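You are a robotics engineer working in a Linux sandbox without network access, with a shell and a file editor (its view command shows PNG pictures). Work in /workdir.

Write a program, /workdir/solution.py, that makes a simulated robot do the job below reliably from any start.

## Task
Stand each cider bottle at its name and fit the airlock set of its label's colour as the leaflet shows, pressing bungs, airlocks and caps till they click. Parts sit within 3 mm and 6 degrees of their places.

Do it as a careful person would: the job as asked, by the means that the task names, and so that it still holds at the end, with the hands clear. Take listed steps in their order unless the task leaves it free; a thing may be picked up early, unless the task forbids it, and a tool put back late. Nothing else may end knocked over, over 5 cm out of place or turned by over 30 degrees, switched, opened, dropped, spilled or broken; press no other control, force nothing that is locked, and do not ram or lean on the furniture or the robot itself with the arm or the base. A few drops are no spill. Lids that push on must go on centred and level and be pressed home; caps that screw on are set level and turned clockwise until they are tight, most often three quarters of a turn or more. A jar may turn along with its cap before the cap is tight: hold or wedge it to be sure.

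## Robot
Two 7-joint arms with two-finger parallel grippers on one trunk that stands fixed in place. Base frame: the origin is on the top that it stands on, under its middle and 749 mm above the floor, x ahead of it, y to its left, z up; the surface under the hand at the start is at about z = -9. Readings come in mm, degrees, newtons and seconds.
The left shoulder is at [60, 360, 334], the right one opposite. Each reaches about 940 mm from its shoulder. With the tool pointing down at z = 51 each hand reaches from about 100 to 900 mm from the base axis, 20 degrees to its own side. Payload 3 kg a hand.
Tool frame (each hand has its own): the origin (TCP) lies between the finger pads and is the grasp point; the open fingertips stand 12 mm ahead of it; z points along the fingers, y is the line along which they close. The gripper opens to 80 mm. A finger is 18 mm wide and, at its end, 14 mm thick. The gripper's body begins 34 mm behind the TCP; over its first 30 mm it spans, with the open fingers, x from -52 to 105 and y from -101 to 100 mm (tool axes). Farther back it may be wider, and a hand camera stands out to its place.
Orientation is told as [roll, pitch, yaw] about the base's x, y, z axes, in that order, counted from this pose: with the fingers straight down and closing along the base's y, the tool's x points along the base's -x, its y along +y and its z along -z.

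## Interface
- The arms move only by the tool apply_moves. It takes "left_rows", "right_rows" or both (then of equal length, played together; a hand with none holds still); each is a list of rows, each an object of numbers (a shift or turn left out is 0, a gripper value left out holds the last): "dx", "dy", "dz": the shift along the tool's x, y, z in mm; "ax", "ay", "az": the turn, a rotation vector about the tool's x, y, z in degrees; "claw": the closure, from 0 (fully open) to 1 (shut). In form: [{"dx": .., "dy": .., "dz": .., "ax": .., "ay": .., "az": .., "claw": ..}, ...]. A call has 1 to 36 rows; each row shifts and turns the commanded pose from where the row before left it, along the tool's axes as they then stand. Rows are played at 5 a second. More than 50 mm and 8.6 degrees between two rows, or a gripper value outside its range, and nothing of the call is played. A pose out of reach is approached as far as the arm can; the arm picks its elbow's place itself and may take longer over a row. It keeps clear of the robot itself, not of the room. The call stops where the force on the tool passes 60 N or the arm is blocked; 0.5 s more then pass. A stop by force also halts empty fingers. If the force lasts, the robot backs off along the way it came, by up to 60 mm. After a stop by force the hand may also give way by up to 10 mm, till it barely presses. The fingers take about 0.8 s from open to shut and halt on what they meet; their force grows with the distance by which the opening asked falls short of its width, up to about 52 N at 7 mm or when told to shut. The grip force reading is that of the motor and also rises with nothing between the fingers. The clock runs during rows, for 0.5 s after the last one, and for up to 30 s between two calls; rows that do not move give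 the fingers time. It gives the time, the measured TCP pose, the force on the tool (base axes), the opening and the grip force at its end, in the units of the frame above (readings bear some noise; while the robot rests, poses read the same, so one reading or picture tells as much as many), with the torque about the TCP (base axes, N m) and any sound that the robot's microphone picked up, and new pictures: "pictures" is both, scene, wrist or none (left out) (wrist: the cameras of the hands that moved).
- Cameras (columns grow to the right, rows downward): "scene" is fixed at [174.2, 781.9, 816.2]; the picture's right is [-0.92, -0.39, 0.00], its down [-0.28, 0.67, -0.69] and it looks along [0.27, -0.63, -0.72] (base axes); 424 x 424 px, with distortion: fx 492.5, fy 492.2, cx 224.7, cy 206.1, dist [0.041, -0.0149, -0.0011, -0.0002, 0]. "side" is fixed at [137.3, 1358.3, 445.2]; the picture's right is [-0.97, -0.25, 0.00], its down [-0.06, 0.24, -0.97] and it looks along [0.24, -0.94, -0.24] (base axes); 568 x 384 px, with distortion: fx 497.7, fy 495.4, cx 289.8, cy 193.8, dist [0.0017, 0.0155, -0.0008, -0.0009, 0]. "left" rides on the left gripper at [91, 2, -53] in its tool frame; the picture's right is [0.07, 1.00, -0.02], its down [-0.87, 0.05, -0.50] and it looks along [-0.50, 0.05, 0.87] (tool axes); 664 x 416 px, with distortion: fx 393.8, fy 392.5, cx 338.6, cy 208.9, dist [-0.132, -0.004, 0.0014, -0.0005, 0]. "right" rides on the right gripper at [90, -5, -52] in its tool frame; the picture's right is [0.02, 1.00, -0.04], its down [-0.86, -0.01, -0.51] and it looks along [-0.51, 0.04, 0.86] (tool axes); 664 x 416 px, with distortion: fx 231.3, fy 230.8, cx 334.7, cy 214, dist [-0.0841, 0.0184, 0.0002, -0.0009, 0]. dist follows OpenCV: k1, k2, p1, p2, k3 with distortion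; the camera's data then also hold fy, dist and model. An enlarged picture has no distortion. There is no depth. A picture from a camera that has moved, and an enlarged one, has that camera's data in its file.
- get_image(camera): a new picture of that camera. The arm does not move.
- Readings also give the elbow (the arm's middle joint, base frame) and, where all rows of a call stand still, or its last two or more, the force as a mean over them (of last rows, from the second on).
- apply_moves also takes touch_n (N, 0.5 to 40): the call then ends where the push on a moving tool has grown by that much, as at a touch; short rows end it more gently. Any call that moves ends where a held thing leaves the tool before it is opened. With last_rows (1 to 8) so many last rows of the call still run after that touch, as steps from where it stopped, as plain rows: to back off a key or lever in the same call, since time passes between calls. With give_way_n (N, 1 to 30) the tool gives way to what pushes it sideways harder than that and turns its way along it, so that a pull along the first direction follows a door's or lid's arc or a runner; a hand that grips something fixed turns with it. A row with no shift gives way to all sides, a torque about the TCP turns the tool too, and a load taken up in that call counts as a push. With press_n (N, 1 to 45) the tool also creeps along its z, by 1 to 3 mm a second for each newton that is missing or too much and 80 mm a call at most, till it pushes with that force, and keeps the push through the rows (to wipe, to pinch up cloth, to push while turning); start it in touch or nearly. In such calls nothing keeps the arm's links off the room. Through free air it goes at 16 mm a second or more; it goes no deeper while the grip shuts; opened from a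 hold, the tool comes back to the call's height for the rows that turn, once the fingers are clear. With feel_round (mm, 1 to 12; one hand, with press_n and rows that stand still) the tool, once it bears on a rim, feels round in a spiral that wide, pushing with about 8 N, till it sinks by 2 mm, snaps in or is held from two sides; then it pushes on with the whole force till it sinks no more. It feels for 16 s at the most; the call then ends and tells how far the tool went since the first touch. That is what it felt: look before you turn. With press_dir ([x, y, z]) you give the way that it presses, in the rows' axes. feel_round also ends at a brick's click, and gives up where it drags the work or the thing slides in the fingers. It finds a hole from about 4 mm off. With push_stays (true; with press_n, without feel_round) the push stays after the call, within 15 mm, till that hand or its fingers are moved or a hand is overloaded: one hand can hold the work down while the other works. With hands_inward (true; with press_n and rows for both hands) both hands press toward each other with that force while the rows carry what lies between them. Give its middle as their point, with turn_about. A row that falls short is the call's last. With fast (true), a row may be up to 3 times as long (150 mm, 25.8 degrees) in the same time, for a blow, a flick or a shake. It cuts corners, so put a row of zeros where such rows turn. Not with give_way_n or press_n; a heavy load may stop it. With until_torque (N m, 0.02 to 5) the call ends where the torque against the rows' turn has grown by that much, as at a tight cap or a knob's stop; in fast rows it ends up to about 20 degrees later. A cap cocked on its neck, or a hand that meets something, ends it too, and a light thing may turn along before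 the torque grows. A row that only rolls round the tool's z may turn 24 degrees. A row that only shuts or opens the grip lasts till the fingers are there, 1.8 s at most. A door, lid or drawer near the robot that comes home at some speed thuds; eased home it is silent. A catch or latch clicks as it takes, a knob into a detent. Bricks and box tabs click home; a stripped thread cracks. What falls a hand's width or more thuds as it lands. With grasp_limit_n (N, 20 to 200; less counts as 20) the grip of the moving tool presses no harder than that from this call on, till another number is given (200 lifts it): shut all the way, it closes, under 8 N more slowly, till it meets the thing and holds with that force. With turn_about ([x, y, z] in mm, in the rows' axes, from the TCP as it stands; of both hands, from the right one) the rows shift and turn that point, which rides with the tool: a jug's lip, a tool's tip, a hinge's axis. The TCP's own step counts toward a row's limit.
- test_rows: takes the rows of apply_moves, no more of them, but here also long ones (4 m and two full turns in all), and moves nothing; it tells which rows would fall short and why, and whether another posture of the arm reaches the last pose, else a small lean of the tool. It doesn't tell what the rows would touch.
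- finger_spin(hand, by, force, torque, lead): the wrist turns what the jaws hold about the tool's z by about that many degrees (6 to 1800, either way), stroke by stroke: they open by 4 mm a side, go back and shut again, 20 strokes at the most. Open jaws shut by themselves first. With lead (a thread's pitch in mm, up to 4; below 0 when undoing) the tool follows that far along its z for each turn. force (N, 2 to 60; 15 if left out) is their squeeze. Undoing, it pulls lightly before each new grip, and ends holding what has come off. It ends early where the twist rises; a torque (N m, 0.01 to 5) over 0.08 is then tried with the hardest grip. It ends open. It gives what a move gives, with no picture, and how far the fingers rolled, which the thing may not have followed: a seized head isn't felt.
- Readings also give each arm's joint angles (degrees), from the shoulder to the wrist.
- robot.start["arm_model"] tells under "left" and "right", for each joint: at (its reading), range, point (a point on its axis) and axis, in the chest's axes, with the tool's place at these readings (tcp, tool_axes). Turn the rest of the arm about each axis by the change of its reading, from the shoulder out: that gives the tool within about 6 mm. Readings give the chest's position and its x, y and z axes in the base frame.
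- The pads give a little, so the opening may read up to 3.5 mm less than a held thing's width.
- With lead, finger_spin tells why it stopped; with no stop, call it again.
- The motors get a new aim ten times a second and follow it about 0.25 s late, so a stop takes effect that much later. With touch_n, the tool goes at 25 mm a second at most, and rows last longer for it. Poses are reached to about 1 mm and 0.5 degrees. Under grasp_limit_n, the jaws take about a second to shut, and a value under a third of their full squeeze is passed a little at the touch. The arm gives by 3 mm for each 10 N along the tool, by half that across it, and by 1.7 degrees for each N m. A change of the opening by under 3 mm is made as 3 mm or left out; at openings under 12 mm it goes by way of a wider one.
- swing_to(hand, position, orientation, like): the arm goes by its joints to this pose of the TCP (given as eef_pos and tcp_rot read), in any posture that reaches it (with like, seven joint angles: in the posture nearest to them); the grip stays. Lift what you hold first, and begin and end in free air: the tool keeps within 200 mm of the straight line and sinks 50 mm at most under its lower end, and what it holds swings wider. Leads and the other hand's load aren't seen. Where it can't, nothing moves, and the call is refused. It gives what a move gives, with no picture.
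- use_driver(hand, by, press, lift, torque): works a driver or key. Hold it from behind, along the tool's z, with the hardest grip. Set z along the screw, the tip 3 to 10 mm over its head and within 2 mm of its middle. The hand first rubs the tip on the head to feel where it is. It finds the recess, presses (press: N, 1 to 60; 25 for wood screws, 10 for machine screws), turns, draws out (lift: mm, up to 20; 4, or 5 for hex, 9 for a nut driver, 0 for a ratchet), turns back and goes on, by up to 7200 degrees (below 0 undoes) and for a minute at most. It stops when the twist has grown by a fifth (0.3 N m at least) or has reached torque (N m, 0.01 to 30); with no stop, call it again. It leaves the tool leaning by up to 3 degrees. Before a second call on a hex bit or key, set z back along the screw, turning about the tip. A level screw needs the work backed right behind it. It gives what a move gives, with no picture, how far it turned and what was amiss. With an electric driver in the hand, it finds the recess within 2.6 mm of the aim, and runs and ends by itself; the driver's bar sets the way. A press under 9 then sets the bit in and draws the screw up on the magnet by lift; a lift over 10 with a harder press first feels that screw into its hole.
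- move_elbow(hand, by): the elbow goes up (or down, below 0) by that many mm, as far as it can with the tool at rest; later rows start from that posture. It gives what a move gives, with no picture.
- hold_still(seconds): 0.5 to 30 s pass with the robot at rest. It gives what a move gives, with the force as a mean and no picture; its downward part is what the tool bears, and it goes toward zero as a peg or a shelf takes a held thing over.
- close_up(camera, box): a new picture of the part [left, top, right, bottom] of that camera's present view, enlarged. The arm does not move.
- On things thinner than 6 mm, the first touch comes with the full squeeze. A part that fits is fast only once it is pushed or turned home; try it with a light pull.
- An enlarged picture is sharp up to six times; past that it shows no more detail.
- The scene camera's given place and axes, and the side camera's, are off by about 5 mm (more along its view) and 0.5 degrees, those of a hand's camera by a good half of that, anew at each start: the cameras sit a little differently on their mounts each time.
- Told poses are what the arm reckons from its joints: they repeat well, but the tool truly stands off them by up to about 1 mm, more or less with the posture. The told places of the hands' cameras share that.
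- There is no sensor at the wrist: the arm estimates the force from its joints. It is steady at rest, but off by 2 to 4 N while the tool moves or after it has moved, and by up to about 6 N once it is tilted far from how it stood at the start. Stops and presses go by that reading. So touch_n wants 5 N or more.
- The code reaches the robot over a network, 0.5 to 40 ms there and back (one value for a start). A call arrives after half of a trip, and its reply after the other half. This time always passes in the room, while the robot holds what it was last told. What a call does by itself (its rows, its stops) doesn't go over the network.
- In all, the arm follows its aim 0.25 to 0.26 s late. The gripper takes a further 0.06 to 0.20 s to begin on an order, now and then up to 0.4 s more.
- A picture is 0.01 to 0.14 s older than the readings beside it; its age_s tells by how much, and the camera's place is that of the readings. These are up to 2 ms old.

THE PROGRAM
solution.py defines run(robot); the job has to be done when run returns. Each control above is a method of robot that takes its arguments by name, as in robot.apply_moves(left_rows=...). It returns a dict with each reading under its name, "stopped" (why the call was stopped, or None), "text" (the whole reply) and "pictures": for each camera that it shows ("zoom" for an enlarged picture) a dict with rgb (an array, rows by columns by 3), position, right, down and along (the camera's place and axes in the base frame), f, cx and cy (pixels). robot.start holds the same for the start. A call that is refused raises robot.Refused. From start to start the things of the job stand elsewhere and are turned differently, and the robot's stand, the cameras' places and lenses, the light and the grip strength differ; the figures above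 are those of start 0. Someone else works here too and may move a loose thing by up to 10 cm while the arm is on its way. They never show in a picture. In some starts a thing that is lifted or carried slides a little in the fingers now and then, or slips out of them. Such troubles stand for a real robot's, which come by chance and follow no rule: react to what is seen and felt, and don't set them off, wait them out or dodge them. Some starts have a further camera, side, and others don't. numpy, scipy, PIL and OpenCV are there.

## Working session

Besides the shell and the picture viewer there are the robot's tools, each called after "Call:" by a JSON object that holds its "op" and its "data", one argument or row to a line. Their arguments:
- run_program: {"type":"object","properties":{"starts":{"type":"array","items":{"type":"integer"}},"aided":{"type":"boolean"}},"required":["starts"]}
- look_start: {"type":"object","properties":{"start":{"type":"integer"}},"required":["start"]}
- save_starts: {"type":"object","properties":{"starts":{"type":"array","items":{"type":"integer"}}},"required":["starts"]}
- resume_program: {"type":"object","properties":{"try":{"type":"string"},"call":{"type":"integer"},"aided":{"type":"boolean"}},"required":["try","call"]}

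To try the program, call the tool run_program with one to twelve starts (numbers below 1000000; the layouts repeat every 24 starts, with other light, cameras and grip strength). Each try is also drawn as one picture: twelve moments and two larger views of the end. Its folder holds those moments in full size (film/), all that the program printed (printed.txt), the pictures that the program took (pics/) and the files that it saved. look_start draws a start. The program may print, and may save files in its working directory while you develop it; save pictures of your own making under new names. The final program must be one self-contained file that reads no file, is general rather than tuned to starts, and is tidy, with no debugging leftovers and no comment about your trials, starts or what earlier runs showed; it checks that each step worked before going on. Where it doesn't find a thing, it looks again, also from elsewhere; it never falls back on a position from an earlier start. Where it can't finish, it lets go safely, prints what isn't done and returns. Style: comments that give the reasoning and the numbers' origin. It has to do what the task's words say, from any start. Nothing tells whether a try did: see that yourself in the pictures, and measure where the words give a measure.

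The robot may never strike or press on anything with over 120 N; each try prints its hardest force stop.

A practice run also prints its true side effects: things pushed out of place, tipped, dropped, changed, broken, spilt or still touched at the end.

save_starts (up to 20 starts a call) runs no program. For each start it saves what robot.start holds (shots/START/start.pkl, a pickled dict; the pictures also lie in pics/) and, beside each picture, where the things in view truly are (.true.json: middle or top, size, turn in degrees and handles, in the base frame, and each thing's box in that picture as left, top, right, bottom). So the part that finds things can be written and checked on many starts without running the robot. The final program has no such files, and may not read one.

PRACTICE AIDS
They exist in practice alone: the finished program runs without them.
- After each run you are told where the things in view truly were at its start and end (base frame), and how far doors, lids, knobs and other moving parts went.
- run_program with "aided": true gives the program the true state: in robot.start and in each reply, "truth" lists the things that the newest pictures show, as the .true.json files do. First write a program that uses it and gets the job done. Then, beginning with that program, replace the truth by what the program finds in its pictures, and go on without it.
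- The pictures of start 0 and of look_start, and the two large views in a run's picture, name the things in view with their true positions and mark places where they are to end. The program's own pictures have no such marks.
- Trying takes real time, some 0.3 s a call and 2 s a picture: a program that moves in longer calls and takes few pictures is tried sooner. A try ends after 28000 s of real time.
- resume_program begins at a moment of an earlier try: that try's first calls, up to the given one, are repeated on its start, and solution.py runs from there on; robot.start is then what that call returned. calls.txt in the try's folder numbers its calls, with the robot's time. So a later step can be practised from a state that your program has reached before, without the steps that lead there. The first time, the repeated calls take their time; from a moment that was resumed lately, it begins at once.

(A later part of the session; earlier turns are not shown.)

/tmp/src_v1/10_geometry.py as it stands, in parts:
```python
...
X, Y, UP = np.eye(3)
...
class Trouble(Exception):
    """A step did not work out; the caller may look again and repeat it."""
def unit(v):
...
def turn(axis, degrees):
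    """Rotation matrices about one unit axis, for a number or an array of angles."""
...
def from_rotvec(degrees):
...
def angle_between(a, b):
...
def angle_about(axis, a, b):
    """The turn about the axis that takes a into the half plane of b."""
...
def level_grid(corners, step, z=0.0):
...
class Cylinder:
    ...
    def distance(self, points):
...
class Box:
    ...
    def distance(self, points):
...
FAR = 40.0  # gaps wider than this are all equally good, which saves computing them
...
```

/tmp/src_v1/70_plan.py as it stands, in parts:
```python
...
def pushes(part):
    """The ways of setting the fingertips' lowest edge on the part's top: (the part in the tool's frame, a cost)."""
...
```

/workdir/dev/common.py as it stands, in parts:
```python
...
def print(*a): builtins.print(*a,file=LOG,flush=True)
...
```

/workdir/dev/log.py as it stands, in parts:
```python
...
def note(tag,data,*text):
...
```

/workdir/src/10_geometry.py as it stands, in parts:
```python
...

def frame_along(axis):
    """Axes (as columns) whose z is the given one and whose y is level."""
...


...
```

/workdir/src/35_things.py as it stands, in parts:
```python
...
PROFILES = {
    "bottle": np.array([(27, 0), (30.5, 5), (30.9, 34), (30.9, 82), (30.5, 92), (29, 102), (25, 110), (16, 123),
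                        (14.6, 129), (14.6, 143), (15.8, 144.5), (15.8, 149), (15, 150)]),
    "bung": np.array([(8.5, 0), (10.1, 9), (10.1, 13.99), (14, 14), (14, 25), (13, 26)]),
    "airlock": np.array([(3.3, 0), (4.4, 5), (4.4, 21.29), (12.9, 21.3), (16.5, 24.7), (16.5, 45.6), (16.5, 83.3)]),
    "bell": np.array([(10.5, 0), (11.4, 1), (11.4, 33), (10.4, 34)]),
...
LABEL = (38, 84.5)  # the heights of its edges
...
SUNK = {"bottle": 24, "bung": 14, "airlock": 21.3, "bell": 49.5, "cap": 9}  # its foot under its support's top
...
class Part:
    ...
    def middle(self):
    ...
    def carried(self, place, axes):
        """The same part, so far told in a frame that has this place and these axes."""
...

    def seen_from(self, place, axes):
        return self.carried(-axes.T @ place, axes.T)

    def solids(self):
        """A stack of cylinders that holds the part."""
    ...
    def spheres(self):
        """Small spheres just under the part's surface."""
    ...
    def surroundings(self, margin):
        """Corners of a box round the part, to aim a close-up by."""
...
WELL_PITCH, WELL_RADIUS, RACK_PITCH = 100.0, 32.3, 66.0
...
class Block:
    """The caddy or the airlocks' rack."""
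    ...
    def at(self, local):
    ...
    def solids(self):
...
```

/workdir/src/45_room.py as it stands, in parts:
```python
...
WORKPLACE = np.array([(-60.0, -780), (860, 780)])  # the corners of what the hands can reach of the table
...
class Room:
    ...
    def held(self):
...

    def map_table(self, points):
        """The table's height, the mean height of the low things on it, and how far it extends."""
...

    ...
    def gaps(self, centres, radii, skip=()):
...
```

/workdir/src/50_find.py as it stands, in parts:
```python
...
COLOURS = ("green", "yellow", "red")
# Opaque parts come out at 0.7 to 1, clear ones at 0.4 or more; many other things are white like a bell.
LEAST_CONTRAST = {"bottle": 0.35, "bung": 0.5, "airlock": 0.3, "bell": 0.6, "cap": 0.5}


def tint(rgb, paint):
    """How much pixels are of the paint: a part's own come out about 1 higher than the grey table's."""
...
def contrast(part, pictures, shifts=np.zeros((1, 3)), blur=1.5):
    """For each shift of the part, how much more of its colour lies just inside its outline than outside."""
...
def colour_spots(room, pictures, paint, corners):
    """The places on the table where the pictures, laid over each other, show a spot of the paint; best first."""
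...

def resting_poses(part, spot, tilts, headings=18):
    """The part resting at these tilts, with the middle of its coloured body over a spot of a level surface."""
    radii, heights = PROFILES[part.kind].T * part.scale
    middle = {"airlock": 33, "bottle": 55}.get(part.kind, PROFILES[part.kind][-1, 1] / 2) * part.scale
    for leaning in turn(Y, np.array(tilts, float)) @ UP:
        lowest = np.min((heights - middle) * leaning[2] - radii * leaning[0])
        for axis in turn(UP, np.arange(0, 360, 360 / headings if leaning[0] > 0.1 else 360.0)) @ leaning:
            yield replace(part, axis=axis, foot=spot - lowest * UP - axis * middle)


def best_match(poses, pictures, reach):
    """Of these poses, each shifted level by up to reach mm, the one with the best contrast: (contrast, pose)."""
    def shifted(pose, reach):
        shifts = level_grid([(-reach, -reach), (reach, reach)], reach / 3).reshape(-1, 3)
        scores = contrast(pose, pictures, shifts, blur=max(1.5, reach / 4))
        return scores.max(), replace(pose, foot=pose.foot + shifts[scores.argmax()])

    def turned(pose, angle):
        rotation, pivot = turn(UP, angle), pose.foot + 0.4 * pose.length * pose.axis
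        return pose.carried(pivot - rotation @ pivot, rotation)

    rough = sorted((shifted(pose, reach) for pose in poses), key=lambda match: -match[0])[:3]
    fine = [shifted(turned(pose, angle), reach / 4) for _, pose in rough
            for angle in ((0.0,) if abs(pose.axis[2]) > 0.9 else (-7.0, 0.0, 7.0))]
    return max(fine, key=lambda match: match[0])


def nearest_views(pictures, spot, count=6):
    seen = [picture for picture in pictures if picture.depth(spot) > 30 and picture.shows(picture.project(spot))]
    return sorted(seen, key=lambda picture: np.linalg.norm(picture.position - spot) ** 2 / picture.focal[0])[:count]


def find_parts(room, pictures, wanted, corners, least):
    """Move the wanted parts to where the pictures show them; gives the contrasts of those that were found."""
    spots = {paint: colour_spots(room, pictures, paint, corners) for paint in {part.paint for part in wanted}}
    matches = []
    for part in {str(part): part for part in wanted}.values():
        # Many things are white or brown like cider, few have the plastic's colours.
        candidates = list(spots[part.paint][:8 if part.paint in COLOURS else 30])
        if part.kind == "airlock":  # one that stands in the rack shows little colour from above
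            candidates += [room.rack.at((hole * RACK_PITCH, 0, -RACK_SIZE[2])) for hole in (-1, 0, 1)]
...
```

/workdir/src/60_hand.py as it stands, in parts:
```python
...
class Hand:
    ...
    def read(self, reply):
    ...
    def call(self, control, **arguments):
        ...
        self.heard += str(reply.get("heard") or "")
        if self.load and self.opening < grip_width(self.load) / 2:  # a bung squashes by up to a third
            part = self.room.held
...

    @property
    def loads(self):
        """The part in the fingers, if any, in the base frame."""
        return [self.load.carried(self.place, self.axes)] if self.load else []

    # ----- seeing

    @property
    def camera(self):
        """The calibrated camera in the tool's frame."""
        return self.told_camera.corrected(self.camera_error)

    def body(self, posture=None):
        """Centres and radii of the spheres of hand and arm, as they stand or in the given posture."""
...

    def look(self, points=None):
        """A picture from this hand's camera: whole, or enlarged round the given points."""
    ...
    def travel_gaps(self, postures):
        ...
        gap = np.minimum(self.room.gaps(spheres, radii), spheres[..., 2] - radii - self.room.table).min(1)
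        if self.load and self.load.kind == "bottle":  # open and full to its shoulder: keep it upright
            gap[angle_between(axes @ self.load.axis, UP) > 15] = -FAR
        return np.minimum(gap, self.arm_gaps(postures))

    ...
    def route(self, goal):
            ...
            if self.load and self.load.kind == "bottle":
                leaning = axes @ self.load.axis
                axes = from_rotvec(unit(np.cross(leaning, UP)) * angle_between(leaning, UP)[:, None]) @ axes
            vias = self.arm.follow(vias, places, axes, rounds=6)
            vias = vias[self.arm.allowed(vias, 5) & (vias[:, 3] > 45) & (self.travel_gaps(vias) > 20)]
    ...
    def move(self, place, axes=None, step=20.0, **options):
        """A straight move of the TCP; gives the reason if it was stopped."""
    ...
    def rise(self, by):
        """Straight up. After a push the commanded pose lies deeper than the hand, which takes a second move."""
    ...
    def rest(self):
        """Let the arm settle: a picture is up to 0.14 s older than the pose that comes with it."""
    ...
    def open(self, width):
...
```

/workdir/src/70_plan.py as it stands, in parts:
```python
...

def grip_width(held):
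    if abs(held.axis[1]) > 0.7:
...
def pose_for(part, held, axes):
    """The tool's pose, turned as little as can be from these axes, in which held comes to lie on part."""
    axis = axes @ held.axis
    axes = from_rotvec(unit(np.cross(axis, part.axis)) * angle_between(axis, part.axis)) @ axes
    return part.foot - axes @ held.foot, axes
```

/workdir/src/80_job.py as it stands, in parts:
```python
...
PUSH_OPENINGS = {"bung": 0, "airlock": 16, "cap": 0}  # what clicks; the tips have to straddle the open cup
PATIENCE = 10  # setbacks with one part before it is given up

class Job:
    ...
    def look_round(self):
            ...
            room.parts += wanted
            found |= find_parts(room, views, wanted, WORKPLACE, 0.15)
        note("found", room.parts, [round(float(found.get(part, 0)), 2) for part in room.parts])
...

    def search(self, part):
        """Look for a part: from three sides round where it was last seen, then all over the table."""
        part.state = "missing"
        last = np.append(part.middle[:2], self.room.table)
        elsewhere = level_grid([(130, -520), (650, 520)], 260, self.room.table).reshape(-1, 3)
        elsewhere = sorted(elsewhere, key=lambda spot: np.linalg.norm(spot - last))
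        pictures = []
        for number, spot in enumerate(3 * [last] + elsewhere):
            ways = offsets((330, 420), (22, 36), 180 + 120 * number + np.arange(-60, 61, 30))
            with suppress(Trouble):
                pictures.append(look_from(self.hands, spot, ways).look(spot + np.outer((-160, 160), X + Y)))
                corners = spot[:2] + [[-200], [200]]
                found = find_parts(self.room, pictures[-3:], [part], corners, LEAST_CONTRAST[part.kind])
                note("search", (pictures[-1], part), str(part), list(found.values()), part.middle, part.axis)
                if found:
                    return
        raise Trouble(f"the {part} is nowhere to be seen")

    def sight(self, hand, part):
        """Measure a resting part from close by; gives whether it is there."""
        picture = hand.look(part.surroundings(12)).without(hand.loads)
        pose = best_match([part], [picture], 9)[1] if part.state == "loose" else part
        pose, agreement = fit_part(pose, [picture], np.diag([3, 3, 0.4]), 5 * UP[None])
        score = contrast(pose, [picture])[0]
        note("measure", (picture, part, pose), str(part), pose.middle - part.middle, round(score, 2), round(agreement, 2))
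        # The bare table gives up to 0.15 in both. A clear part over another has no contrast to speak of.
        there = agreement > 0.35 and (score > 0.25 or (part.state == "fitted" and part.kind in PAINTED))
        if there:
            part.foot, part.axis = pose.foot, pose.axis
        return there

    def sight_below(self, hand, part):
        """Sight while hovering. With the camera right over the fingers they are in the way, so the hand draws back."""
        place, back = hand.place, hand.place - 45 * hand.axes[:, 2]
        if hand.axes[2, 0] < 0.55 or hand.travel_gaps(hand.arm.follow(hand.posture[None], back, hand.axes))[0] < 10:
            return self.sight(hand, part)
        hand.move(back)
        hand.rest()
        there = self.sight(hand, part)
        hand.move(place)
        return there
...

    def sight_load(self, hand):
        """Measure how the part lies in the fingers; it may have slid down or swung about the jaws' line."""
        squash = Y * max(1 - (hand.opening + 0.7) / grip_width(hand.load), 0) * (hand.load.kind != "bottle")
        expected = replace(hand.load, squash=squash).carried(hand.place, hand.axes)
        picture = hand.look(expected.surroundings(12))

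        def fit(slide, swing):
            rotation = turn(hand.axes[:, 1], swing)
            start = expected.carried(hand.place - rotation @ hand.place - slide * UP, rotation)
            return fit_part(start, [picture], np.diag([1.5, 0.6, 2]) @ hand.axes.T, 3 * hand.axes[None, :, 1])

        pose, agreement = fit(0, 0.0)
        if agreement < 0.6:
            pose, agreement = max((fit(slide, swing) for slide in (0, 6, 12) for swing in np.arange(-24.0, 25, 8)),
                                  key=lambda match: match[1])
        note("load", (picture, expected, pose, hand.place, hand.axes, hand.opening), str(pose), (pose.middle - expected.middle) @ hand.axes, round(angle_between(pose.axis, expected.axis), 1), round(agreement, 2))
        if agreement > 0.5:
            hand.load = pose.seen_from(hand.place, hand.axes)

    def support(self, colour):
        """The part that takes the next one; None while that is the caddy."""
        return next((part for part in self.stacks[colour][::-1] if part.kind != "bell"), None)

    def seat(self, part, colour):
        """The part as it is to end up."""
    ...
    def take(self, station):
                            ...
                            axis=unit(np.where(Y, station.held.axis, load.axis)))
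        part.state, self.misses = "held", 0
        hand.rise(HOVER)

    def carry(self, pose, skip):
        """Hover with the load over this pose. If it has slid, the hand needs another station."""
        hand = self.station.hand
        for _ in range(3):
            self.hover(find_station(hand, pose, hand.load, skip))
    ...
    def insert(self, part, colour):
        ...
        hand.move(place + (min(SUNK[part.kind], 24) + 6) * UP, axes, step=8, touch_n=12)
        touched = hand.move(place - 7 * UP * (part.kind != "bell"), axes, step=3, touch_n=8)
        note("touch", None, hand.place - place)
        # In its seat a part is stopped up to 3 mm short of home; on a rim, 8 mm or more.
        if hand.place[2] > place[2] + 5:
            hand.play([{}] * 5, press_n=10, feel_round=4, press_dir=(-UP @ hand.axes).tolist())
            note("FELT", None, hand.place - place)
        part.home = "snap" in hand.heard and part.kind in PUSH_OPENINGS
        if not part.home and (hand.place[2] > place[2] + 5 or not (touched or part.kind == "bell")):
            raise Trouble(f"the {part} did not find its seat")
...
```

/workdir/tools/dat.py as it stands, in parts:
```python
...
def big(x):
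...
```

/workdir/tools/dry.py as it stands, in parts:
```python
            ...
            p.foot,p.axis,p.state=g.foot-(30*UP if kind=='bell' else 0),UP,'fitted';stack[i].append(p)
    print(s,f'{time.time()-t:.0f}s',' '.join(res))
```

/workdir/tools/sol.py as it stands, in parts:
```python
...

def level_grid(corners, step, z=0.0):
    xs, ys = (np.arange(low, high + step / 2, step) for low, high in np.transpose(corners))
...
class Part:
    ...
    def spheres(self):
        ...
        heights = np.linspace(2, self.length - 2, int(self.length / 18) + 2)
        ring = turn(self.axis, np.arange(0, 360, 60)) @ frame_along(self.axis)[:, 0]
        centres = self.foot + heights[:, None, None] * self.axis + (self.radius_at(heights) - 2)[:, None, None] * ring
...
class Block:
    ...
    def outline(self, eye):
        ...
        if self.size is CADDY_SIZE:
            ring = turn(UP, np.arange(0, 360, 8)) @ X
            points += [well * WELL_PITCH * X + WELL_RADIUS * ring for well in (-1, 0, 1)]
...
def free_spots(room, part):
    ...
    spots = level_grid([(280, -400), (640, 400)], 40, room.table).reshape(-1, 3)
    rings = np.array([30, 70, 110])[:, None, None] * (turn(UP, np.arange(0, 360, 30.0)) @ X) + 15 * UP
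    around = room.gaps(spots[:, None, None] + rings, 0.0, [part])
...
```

```bash
cd /workdir && grep -h -H "measure" runs/020_*/log.txt | python3 -c "
import sys,re
for l in sys.stdin:
    a,b=l.split(']')[1].split()[:2]
    if float(b)<.68: print(re.sub(r' +',' ',l.replace('runs/020_','').replace('/log.txt','').replace('measure ',''))[:130].rstrip())
"
```

```text
start0:#20 green bottle [1.9 1.3 0.1] 0.58 0.65 | err [-0.2 0.3 0.4] prior [-2.1 -1. 0.3] tilt 0
start0:#30 red bottle [ 2.8 -4.3 -0.1] 0.58 0.61 | err [-0.5 1.4 0.1] prior [-3.3 5.7 0.3] tilt 0
start0:#61 red airlock [-1.3 1.4 -1.1] 0.31 0.54 | err [-2.6 2.5 -0.7] prior [-1.4 1.1 0.4] tilt 0
start0:#63 red bung [0. 0. 0.] 0.0 0.0 | err [-2.2 -0.2 -0.4] prior [-2.2 -0.2 -0.4] tilt 0
start0:#65 red bung [0. 0. 0.] 0.0 0.0 | err [-2.2 -0.2 -0.4] prior [-2.2 -0.2 -0.4] tilt 0
start1:#18 green bottle [ 0.2 -0.5 0. ] 0.25 0.61 | err [ 1.4 -0.6 -0.1] prior [ 1.3 -0.1 -0.1] tilt 0
start2:#66 yellow airlock [ 0.2 0.6 -0.2] 0.43 0.57 | err [ 0.5 -0.6 -1. ] prior [ 0.3 -1.2 -0.8] tilt 0
start2:#94 yellow airlock [-0. 0.9 -0.4] 0.48 0.56 | err [ 0.5 -0.7 -0.4] prior [ 0.5 -1.6 0. ] tilt 0
start23:#68 yellow airlock [13.6 -0. -0.3] 0.43 0.35 | err [ 4.1 -2. -12.4] prior [ -9.4 -2. -12.1] tilt -38
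start23:#71 yellow airlock [-3.1 -0.4 0. ] 0.36 0.15 | err [ 10.4 4.6 -12.1] prior [ 13.6 4.9 -12.1] tilt -38
start23:#74 yellow airlock [-5.4 1.2 0.2] 0.23 0.14 | err [ 9.3 7. -11.9] prior [ 14.6 5.8 -12.1] tilt -38
start23:#77 yellow airlock [-3.2 2.7 0.2] 0.25 0.08 | err [ 10.3 9.4 -11.9] prior [ 13.6 6.7 -12.1] tilt -38
start23:#80 yellow airlock [-11. 0.5 0.2] 0.46 0.13 | err [ 7.1 -0.7 -11.9] prior [ 18.1 -1.2 -12.1] tilt -38
start23:#83 yellow airlock [-5.1 -3.6 -0.1] 0.36 0.14 | err [ 7.1 0.1 -12.2] prior [ 12.2 3.7 -12.1] tilt -37
start5:#15 green bottle [ 0.4 -1. -0.1] 0.72 0.66 | err [-0.6 0. -0.9] prior [-1. 1. -0.8] tilt 0
start5:#19 green bottle [-0.1 0.3 0. ] 0.42 0.66 | err [ 0.3 -0.2 0. ] prior [ 0.3 -0.4 -0. ] tilt 0
start5:#67 green airlock [-12.4 -11.3 0. ] 0.0 0.03 | err [ 7.2 77.7 -0.8] prior [19.5 89.1 -0.8] tilt 0
start6:#23 green bottle [ 5.9 -3.2 -0.1] 0.08 0.2 | err [ 14.4 -10.1 40.6] prior [ 8.5 -6.9 40.7] tilt 90
start6:#31 green bottle [-14.8 -3.4 0.7] -0.01 0.28 | err [-12.2 -1.5 41.4] prior [ 2.6 1.9 40.7] tilt 90
start6:#39 green bottle [10.1 -3.3 -0.7] 0.19 0.26 | err [12.7 -1.5 39.9] prior [ 2.6 1.9 40.7] tilt 90
start6:#47 green bottle [ 1.7 -5.5 0.5] 0.02 0.2 | err [ 4.2 -3.7 41.2] prior [ 2.6 1.9 40.7] tilt 90
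start6:#55 green bottle [-1.7 -6. -0.1] 0.49 0.25 | err [ 0.9 -4.1 40.6] prior [ 2.6 1.9 40.7] tilt 90
start6:#63 green bottle [ 0. -3.2 -0.1] 0.4 0.25 | err [ 2.6 -1.3 40.6] prior [ 2.6 1.9 40.7] tilt 90
start6:#71 green bottle [-11.7 6.3 -0.3] 0.02 0.3 | err [-9.1 8.1 40.3] prior [ 2.6 1.9 40.7] tilt 90
start6:#79 green bottle [-2.6 -4. -0.1] 0.49 0.37 | err [-0. -2.2 40.6] prior [ 2.6 1.9 40.7] tilt 90
start6:#87 green bottle [-8.4 2.4 -0.5] -0.0 0.36 | err [-5.9 4.3 40.1] prior [ 2.6 1.9 40.7] tilt 90
start9:#20 green bottle [ 0.2 0.2 -0. ] 0.16 0.6 | err [-0.9 0.5 -0.5] prior [-1.1 0.3 -0.5] tilt 0
start9:#114 red airlock [0. 0. 0.] 0.31 0.0 | err [ 0.1 -0.1 -1. ] prior [ 0.1 -0.1 -1. ] tilt 0
start9:#116 red airlock [0. 0. 0.] 0.19 0.0 | err [ 0.1 -0.1 -1. ] prior [ 0.1 -0.1 -1. ] tilt 0
```

```bash
cd /workdir && cat > /tmp/e.py <<'E'
import sys;sys.path.insert(0,'tools')
from sub import sub
s=open('src/50_find.py').read()
a=s.index('def resting_poses');
s=s[:a]+'''def resting_poses(part, spot, tilts, headings=18):
    """The part resting at these tilts, with its core over a spot of a level surface."""
    radii, heights = PROFILES[part.kind].T * part.scale
    for leaning in turn(Y, np.array(tilts, float)) @ UP:
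        lowest = np.min((heights - part.core_height) * leaning[2] - radii * leaning[0])
        for axis in turn(UP, np.linspace(0, 360, max(round(headings * leaning[0]), 1), endpoint=False)) @ leaning:
            yield replace(part, axis=axis, foot=spot - lowest * UP - axis * part.core_height)


def best_shift(pose, pictures, reach, rises=(0.0,)):
    """The pose shifted level by up to reach mm, and by one of the rises, for the best contrast: (contrast, pose)."""
    shifts = np.vstack([level_grid([(-reach, -reach), (reach, reach)], reach / 3, z).reshape(-1, 3) for z in rises])
    scores = contrast(pose, pictures, shifts, blur=max(1.5, reach / 4))
    return scores.max(), replace(pose, foot=pose.foot + shifts[scores.argmax()])


def ranked(matches):
    return sorted(matches, key=lambda match: -match[0])


def best_match(poses, pictures, reach):
    """Of these poses, each moved a little on the table, the one with the best contrast: (contrast, pose)."""
    rough = ranked(best_shift(pose, pictures, reach) for pose in poses)[:3]
    return ranked(best_shift(pose.turned(turn(UP, angle), pose.core), pictures, reach / 4) for _, pose in rough
                  for angle in ((-7.0, 0.0, 7.0) if pose.lying else (0.0,)))[0]


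def nearest_views(pictures, spot, count=6):
    seen = [picture for picture in pictures if picture.depth(spot) > 30 and picture.shows(picture.project(spot))]
    return sorted(seen, key=lambda picture: np.linalg.norm(picture.position - spot) ** 2 / picture.focal[0])[:count]


def likely_poses(room, pictures, part, corners, tilts):
    """For each spot of the part's colour, the resting pose that suits the pictures best: (contrast, pose)."""
    # Many things are white or brown like cider, few have the plastic's colours.
    spots = colour_spots(room, pictures, part.paint, corners)[:8 if part.paint in COLOURS else 30]
    trials = [list(resting_poses(part, spot, tilts)) for spot in spots]
    if part.kind == "airlock":  # one that stands in the rack shows little colour from above
        trials += [[replace(part, foot=room.rack.at((hole * RACK_PITCH, 0, -SUNK["airlock"])), axis=UP)]
                   for hole in (-1, 0, 1)]
    for poses in trials:
        score, pose = best_match(poses, nearest_views(pictures, poses[0].core), max(12, 0.8 * part.radius))
        if part.kind != "bottle" or label_colour(pose, pictures) == part.colour:
            yield score, pose


def find_parts(room, pictures, wanted):
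    """Move the wanted parts to where the pictures show them as they are laid out; gives their contrasts."""
    matches = [match for part in {str(part): part for part in wanted}.values()
               for match in likely_poses(room, pictures, part, WORKPLACE, RESTING_TILTS[part.kind][:1])]
    found = {}
    for score, pose in ranked(matches):
        alike = [part for part in wanted if part.state == "missing" and str(part) == str(pose)]
        if alike and score > 0.15 and room.is_vacant(pose):  # the bare table gives up to 0.15
            alike[0].foot, alike[0].axis, alike[0].state = pose.foot, pose.axis, "loose"
            found[alike[0]] = score
    return found


def any_pose(part, pictures):
    """How a part rests, even aslant on another thing, from close-ups all round it: (agreement, pose)."""
    reach = max(12, 0.7 * part.radius)
    poses = [replace(pose, foot=pose.foot + part.core - pose.core)
             for pose in resting_poses(part, part.core, range(0, 181, 18), 20)]
    rough = ranked(best_shift(pose, pictures, reach, np.arange(-12, 37, 6)) for pose in poses)[:24]
    fine = ranked(best_shift(pose, pictures, reach / 4, (-3, -1.5, 0, 1.5, 3)) for _, pose in rough)[:12]
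    fits = [fit_part(pose, pictures, 3 * np.eye(3), 10 * frame_along(pose.axis).T[:2]) for _, pose in fine + [(0, part)]]
    pose, agreement = max(fits, key=lambda fit: fit[1])
    if abs(pose.axis[2]) > 0.997:  # within the 4 degrees to which a tilt is measured
        pose = pose.turned(shortest_turn(pose.axis, UP * np.sign(pose.axis[2])), pose.middle)
    if part.kind in ("bell", "cap"):  # their outlines are the same both ways up
        pose = min(pose, pose.flipped, key=lambda pose: hollowness(pose, pictures))
    return agreement, pose


def hollowness(part, pictures):
    """How unevenly the part's top is lit. A closed end gives up to 0.03, an open one over 0.1; unseen, in between."""
    rings = np.multiply.outer((0.3, 0.5, 0.7, 0.85), turn(part.axis, np.arange(0, 360, 10.0)) @ frame_along(part.axis)[:, 0])
    total, weight = 0.06 * 0.01, 0.01
    for picture in pictures:
        pixels = picture.project(part.top + part.radius * rings)
        facing = max(unit(picture.position - part.top) @ part.axis - 0.15, 0) * picture.shows(pixels).all()
        light = np.log(sample(picture.rgb, pixels).mean(-1) + 10)
        total += facing * np.mean(np.abs(light - np.median(light)))
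        weight += facing
    return total / weight


def label_colour(bottle, pictures):
    normals = turn(bottle.axis, np.arange(0, 360, 10.0)) @ frame_along(bottle.axis)[:, 0]
    heights = np.linspace(*LABEL, 10)[1:-1] * bottle.scale
    points = bottle.foot + heights[:, None, None] * bottle.axis + bottle.radius * normals
    totals = np.zeros(len(COLOURS))
    for picture in pictures:
        pixels = picture.project(points)
        facing = np.sum(unit(picture.position - points) * normals, -1).clip(0) ** 2
        facing *= picture.shows(pixels) * (picture.depth(points) > 30)
        totals += [np.sum(tint(sample(picture.rgb, pixels), colour) * facing) for colour in COLOURS]
    return COLOURS[totals.argmax()]


def find_block(room, pictures, size, scale):
    """Find the caddy or the rack as a patch of its size and height, then fit it to the pictures."""
    grid = level_grid(WORKPLACE, 5, room.table + 15)
    raised = np.nan_to_num(1.5 - np.abs(room.relief - size[2]) / 10, nan=-0.5).clip(-0.5, 1)
    raised[gaps(room.stand + (room.caddy.solids() if room.caddy else []), grid, 0.0) < 5] = -0.5
    yaws = np.arange(0, 180, 4.0)
    around = level_grid([(-180, -180), (180, 180)], 5)
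    outsides = [Box(np.zeros(3), turn(UP, yaw), size * scale / 2).distance(around) for yaw in yaws]
    scores = np.array([cv2.filter2D(raised, -1, (out < 0) - 0.5 * ((out > 5) & (out < 20))) for out in outsides])
    fits = []
    while len(fits) < 24 and not any(agreement > 0.7 for _, agreement in fits):  # other things give up to 0.4
        yaw, *cell = np.unravel_index(scores.argmax(), scores.shape)
        block = Block(size, grid[tuple(cell)] + (size[2] * scale - 15) * UP, yaws[yaw], scale)
        views = nearest_views(pictures, block.top, 10)
        # The patch's ends are ragged, so the fit begins from several places along it.
        fits += [fit_block(replace(block, top=block.at(shift * X)), views, (14, 10, 6, 4, 3)) for shift in (0, -18, 18)]
        alike = np.abs((yaws - block.yaw + 90) % 180 - 90) < 15
        scores[alike[:, None, None] & (np.linalg.norm(grid - block.top, axis=-1) < 40)] = -np.inf
    return max(fits, key=lambda fit: fit[1])
'''
s=s.replace('''# Opaque parts come out at 0.7 to 1, clear ones at 0.4 or more; many other things are white like a bell.
LEAST_CONTRAST = {"bottle": 0.35, "bung": 0.5, "airlock": 0.3, "bell": 0.6, "cap": 0.5}
''','''# How parts can rest on the table, first as they are laid out; a bung on its side leans on flange and foot.
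RESTING_TILTS = {"bottle": (0, 90), "bung": (0, 69, 180), "airlock": (90,), "bell": (0, 90), "cap": (0,)}
''')
open('src/50_find.py','w').write(s)
sub('src/10_geometry.py','def frame_along','''def shortest_turn(a, b):
    """The rotations that take the directions a into b."""
    return from_rotvec(unit(np.cross(a, b)) * angle_between(a, b)[..., None])


def frame_along''')
sub('src/60_hand.py','''                leaning = axes @ self.load.axis
                axes = from_rotvec(unit(np.cross(leaning, UP)) * angle_between(leaning, UP)[:, None]) @ axes
''','''                axes = shortest_turn(axes @ self.load.axis, UP) @ axes
''')
sub('src/70_plan.py','''    axis = axes @ held.axis
    axes = from_rotvec(unit(np.cross(axis, part.axis)) * angle_between(axis, part.axis)) @ axes
''','''    axes = shortest_turn(axes @ held.axis, part.axis) @ axes
''')
sub('src/70_plan.py','def grip_width','''def pushes(part):
    """The ways of setting the fingertips' lowest edge on the part's top, to press it home."""
    for axis, cost in slanted((0, 15, 30, 45)):
        yield replace(part, foot=PAD_MIDDLE - np.sign(axis) * PAD_HALF - axis * part.length, axis=axis), cost


def grip_width''')
sub('src/35_things.py','''    @property
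    def top(self):
        return self.foot + self.axis * self.length
''','''    @property
    def top(self):
        return self.foot + self.axis * self.length

    @property
    def core_height(self):
        """Of the middle of its coloured body, by which it is found."""
        return {"airlock": 33 * self.scale, "bottle": 55 * self.scale}.get(self.kind, self.length / 2)

    @property
    def core(self):
        return self.foot + self.axis * self.core_height
''')
sub('src/35_things.py','''    def seen_from(''','''    def turned(self, rotation, pivot):
        return self.carried(pivot - rotation @ pivot, rotation)

    def seen_from(''')
sub('src/45_room.py','''    def map_table(''','''    def is_vacant(self, pose):
        """Whether no part is known to be where this one would be; places are good to 4 mm."""
        taken = [solid for part in self.parts if part in self.things for solid in part.solids()]
        return gaps(taken, *pose.spheres()).min() > -4

    def map_table(''')
sub('src/60_hand.py','''grip_width(self.load) / 2:  # a bung squashes by up to a third''','''grip_width(self.load) / 2:''')
sub('src/60_hand.py','''  # open and full to its shoulder: keep it upright
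            gap[angle_between(axes @ self.load.axis, UP) > 15] = -FAR''','''  # it is open: never tip it much further than it is
            gap[angle_between(axes @ self.load.axis, UP) > 14 + angle_between(self.loads[0].axis, UP)] = -FAR''')
s=open('src/80_job.py').read()
a=s.index('    def search(self');b=s.index('    def sight_below')
s=s[:a]+'''    def search(self, part):
        """Look for a part: from three sides round where it was last seen, then all over the table."""
        room, part.state = self.room, "missing"
        last = np.append(part.middle[:2], room.table)
        elsewhere = level_grid([(130, -520), (650, 520)], 260, room.table).reshape(-1, 3)
        elsewhere = sorted(elsewhere, key=lambda spot: np.linalg.norm(spot - last))
        pictures, examined = [], []
        for number, spot in enumerate(3 * [last] + elsewhere):
            ways = offsets((330, 420), (22, 36), 180 + 120 * number + np.arange(-60, 61, 30))
            with suppress(Trouble):
                pictures.append(look_from(self.hands, spot, ways).look(spot + np.outer((-160, 160), X + Y)))
            matches = likely_poses(room, pictures[-3:], part, spot[:2] + [[-200], [200]], RESTING_TILTS[part.kind])
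            # Opaque parts come out at 0.7 to 1, clear ones at 0.3 or more. Doubtful finds wait for more views.
            for score, pose in ranked(matches)[:3]:
                fresh = all(np.linalg.norm(pose.core - core) > 15 for core in examined)
                if score > (0.5 if number < 2 else 0.22) and fresh and room.is_vacant(pose):
                    note("search", (pictures[-1], pose), str(part), number, round(score, 2), pose.middle, pose.axis)
                    examined.append(pose.core)
                    if self.examine(part, pose):
                        return
        raise Trouble(f"the {part} is nowhere to be seen")

    def examine(self, part, guess):
        """Look closely from three sides at what may be the part; if it is, note how it rests."""
        pictures = []
        for azimuth in (180, 60, -60):
            ways = offsets((200, 280, 360), (25, 35, 45), azimuth + np.arange(-40, 41, 20))
            with suppress(Trouble):
                hand = look_from(self.hands, guess.core, ways, dislike=ways[:, 2] / 60)
                pictures.append(hand.look(guess.core + np.vstack([np.eye(3), -np.eye(3)]) * (0.7 * guess.length + 25)))
        agreement, pose = any_pose(guess, pictures)
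        note("examine", (pictures, guess, pose), str(part), len(pictures), round(agreement, 2), pose.middle, pose.axis)
        if agreement > LEAST_AGREEMENT and self.room.is_vacant(pose):
            part.foot, part.axis, part.state = pose.foot, pose.axis, "loose"
        return part.state == "loose"

    def sight(self, hand, part):
        """Measure a resting part from close by; gives whether it is there."""
        picture = hand.look(part.surroundings(12)).without(hand.loads)
        starts = [part] + [best_match([part], [picture], 9)[1]] * (part.state == "loose")
        pose, agreement = max((fit_part(start, [picture], np.diag([3, 3, 0.4]), 5 * UP[None]) for start in starts),
                              key=lambda fit: fit[1])
        note("measure", (picture, part, pose), str(part), pose.middle - part.middle, 0, round(agreement, 2))
        if agreement > LEAST_AGREEMENT:
            part.foot, part.axis = pose.foot, pose.axis
        return agreement > LEAST_AGREEMENT

'''+s[b:]
a=s.index('    def sight_load');b=s.index('    def support')
s=s[:a]+'''    def sight_load(self, hand):
        """Measure how the part lies in the fingers; it may have slid down or swung about the jaws' line."""
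        load, jaws = hand.load, hand.axes[:, 1]
        soft = load.kind != "bottle" and abs(load.axis[1]) < 0.7
        squash = Y * soft * max(1 - (hand.opening + 0.7) / grip_width(load), 0)  # the pads give by 0.7 mm
        expected = replace(load, squash=squash).carried(hand.place, hand.axes)

        def fit(picture, slide=0, swing=0.0):
            start = expected.turned(turn(jaws, swing), hand.place).carried(-slide * UP, np.eye(3))
            return fit_part(start, [picture], np.diag([1.5, 0.6, 2]) @ hand.axes.T, 3 * jaws[None])

        picture = hand.look(expected.surroundings(12))
        pose, agreement = fit(picture)
        if agreement < 0.65:
            picture = hand.look(expected.surroundings(20 + load.length / 3))
            plumb = angle_about(jaws, expected.axis, UP)
            swings = np.arange(min(plumb, 0) - 24, max(plumb, 0) + 25, 8)
            pose, agreement = max((fit(picture, slide, swing) for slide in (0, 6, 12) for swing in swings),
                                  key=lambda match: match[1])
        note("load", (picture, expected, pose, hand.place, hand.axes, hand.opening), str(pose), (pose.middle - expected.middle) @ hand.axes, round(angle_between(pose.axis, expected.axis), 1), round(agreement, 2))
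        if agreement > LEAST_AGREEMENT:
            hand.load = pose.seen_from(hand.place, hand.axes)

'''+s[b:]
s=s.replace('found |= find_parts(room, views, wanted, WORKPLACE, 0.15)','found |= find_parts(room, views, wanted)')
s=s.replace('''PATIENCE = 10''','''LEAST_AGREEMENT = 0.45  # opaque parts give 0.8 to 1, clear ones 0.55 or more, wrong things under 0.4
PATIENCE = 10''')
s=s.replace('''        part.state, self.misses = "held", 0
        hand.rise(HOVER)
''','''        part.state, self.misses = "held", 0
        hand.rise(HOVER)
        if part.kind == "bottle" and part.lying:  # its weight may swing it down: lift it clear, and see
            hand.rise(part.length - HOVER + 20)
            hand.rest()
            self.sight_load(hand)
''')
s=s.replace('''        touched = hand.move(place - 7 * UP * (part.kind != "bell"), axes, step=3, touch_n=8)
        note("touch", None, hand.place - place)
        # In its seat a part is stopped up to 3 mm short of home; on a rim, 8 mm or more.
        if hand.place[2] > place[2] + 5:
''','''        touched = hand.move(place - {"bottle": 5, "bell": 0}.get(part.kind, 12) * UP, axes, step=3, touch_n=8)
        note("touch", None, hand.place - place)
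        # In its seat a part is stopped up to 3 mm short of home; on the rim, by nearly the seat's whole depth.
        on_rim = place[2] + np.clip(SUNK[part.kind] / 2, 5, 10)
        if hand.place[2] > on_rim:
''').replace('(hand.place[2] > place[2] + 5 or not','(hand.place[2] > on_rim or not')
open('src/80_job.py','w').write(s)
E
python3 /tmp/e.py && python3 tools/build.py && cat > /tmp/t.py <<'E'
import sys;sys.path.insert(0,'tools')
from dat import *
ims=[]
for run in('022_start0','022_start19','021_start7'):
    N=notes(run);i=0
    while i<len(N):
        if N[i][0] in('upright','tilt90'):
            D=[big(n[1]) for n in N[i:i+3] if n[0]==N[i][0]];pics=[d[0] for d in D];p=D[0][1]
            g=replace(p,axis=UP,foot=p.middle-p.length/2*UP+(4,-3,0));t=time.time();a,q=any_pose(g,pics)
            print(run,i,N[i][0],p,round(a,2),q.middle-p.middle,q.axis,'hollow',round(hollowness(q,pics),3),round(hollowness(q.flipped,pics),3),f'{time.time()-t:.0f}s');i+=len(D)
        else: i+=1
E
python3 /tmp/t.py
```

```text
022_start0 1 upright white bell 0.72 [ 0.43 -0.05 -0.02] [-0. -0.  1.] hollow 0.002 0.06 3s
022_start0 7 tilt90 white bell 0.96 [-0.27  0.01  0.09] [ 1.   -0.    0.01] hollow 0.065 0.266 3s
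022_start0 12 upright green bung 0.97 [ 0.82 -0.26 -0.1 ] [0. 0. 1.] hollow 0.375 0.06 3s
022_start0 18 tilt90 green bung 0.69 [-0.66  1.09  1.03] [0.91 0.21 0.36] hollow 0.274 0.331 3s
022_start0 21 upright green cap 0.93 [ 0.49 -0.15  0.85] [0. 0. 1.] hollow 0.017 0.06 2s
022_start19 1 upright white bell 0.88 [-0.8   0.14  0.19] [-0. -0.  1.] hollow 0.002 0.06 3s
022_start19 7 tilt90 white bell 0.76 [ 0.64  0.37 -0.89] [0.68 0.73 0.01] hollow 0.098 0.235 3s
022_start19 12 upright red bung 0.96 [0.67 0.61 0.2 ] [ 0. -0.  1.] hollow 0.362 0.06 3s
022_start19 18 tilt90 red bung 0.87 [1.02 0.48 0.01] [0.68 0.64 0.35] hollow 0.226 0.276 3s
022_start19 21 upright red cap 0.85 [0.39 1.04 0.12] [-0. -0.  1.] hollow 0.018 0.06 2s
021_start7 1 upright white bell 0.89 [0.49 0.02 0.7 ] [ 0. -0.  1.] hollow 0.002 0.06 3s
021_start7 7 tilt90 white bell 0.71 [-2.15  0.83  0.5 ] [ 0.01  1.   -0.  ] hollow 0.056 0.217 3s
021_start7 10 upright yellow bung 0.81 [-0.29 -0.46  0.33] [-0.  0.  1.] hollow 0.34 0.06 3s
021_start7 13 upright yellow cap 0.8 [-0.32 -0.78 -0.08] [ 0. -0.  1.] hollow 0.01 0.06 2s
```

```bash
cd /workdir && python3 - <<'E'
import sys;sys.path.insert(0,'tools')
from sub import sub
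sub('src/50_find.py','''A closed end gives up to 0.03, an open one over 0.1; unseen, in between."""
    rings = np.multiply.outer((0.3, 0.5, 0.7, 0.85), turn(part.axis, np.arange(0, 360, 10.0)) @ frame_along(part.axis)[:, 0])
    total, weight = 0.06 * 0.01, 0.01''','''An open end gives about 0.2, an unseen one counts as 0.08."""
    rings = np.multiply.outer((0.3, 0.5, 0.65, 0.8), circle(part.axis, 10))
    total, weight = 0.08 * 0.01, 0.01''')
sub('src/50_find.py','turn(bottle.axis, np.arange(0, 360, 10.0)) @ frame_along(bottle.axis)[:, 0]','circle(bottle.axis, 10)')
sub('src/35_things.py','turn(self.axis, np.arange(0, 360, 60)) @ frame_along(self.axis)[:, 0]','circle(self.axis, 60)')
sub('src/35_things.py','turn(UP, np.arange(0, 360, 8)) @ X','circle(UP, 8)')
sub('src/70_plan.py','np.array([30, 70, 110])[:, None, None] * (turn(UP, np.arange(0, 360, 30.0)) @ X)','np.multiply.outer((30, 70, 110), circle(UP, 30))')
sub('src/10_geometry.py','def level_grid','''def circle(axis, step):
    """Directions all round the axis, step degrees apart."""
    return turn(axis, np.arange(0, 360, step)) @ frame_along(axis)[:, 0]


def level_grid''')
E
python3 tools/build.py dev/common.py dev/log.py && python3 -m pyflakes tools/sol.py 2>&1 | head; python3 - <<'E'
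import sys;sys.path.insert(0,'/workdir/tools')
from recon import *
for r in('020_start23','020_start0'):
    t=time.time();room,L,R,views,N=recon(r);print(room.rack,time.time()-t)
    old=room.parts;room.parts=[];found={}
    for kinds in (("bottle",), PUSH_OPENINGS, ("bell",)):
        wanted=[Part(kind,"white" if kind=="bell" else c,room.caddy.top,UP,room.caddy.scale) for kind in kinds for c in COLOURS];room.parts+=wanted;found|=find_parts(room,views,wanted)
    T=truth_things(N[0][2])[1]
    print([(round(float(found.get(p,0)),2),round(float(min(np.linalg.norm(q.middle-p.middle) for q in T if str(q)==str(p))))) for p in room.parts],time.time()-t)
E
```

```text
python3.13: No module named pyflakes
Block(size=array([200.,  60.,  30.]), top=array([585.5 ,  37.93,  18.91]), yaw=np.float64(67.00619129256869), scale=np.float64(0.976418459896025)) 2.842374563217163
[(0.78, 2), (0.74, 1), (0.67, 2), (0.93, 1), (0.75, 1), (0.78, 1), (0.7, 1), (0.57, 2), (0.77, 2), (0.96, 1), (0.69, 1), (0.8, 1), (0.96, 1), (0.94, 1), (0.9, 1)] 16.712974309921265
Block(size=array([200.,  60.,  30.]), top=array([ 405.45, -141.38,   20.96]), yaw=np.float64(76.3714800090392), scale=np.float64(0.9889696027549456)) 0.9347901344299316
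[(0.74, 2), (0.8, 1), (0.7, 3), (0.91, 1), (0.9, 1), (0.89, 1), (0.68, 1), (0.69, 1), (0.82, 2), (0.93, 1), (0.82, 0), (0.91, 1), (0.95, 1), (0.91, 0), (0.85, 1)] 14.78972864151001
```

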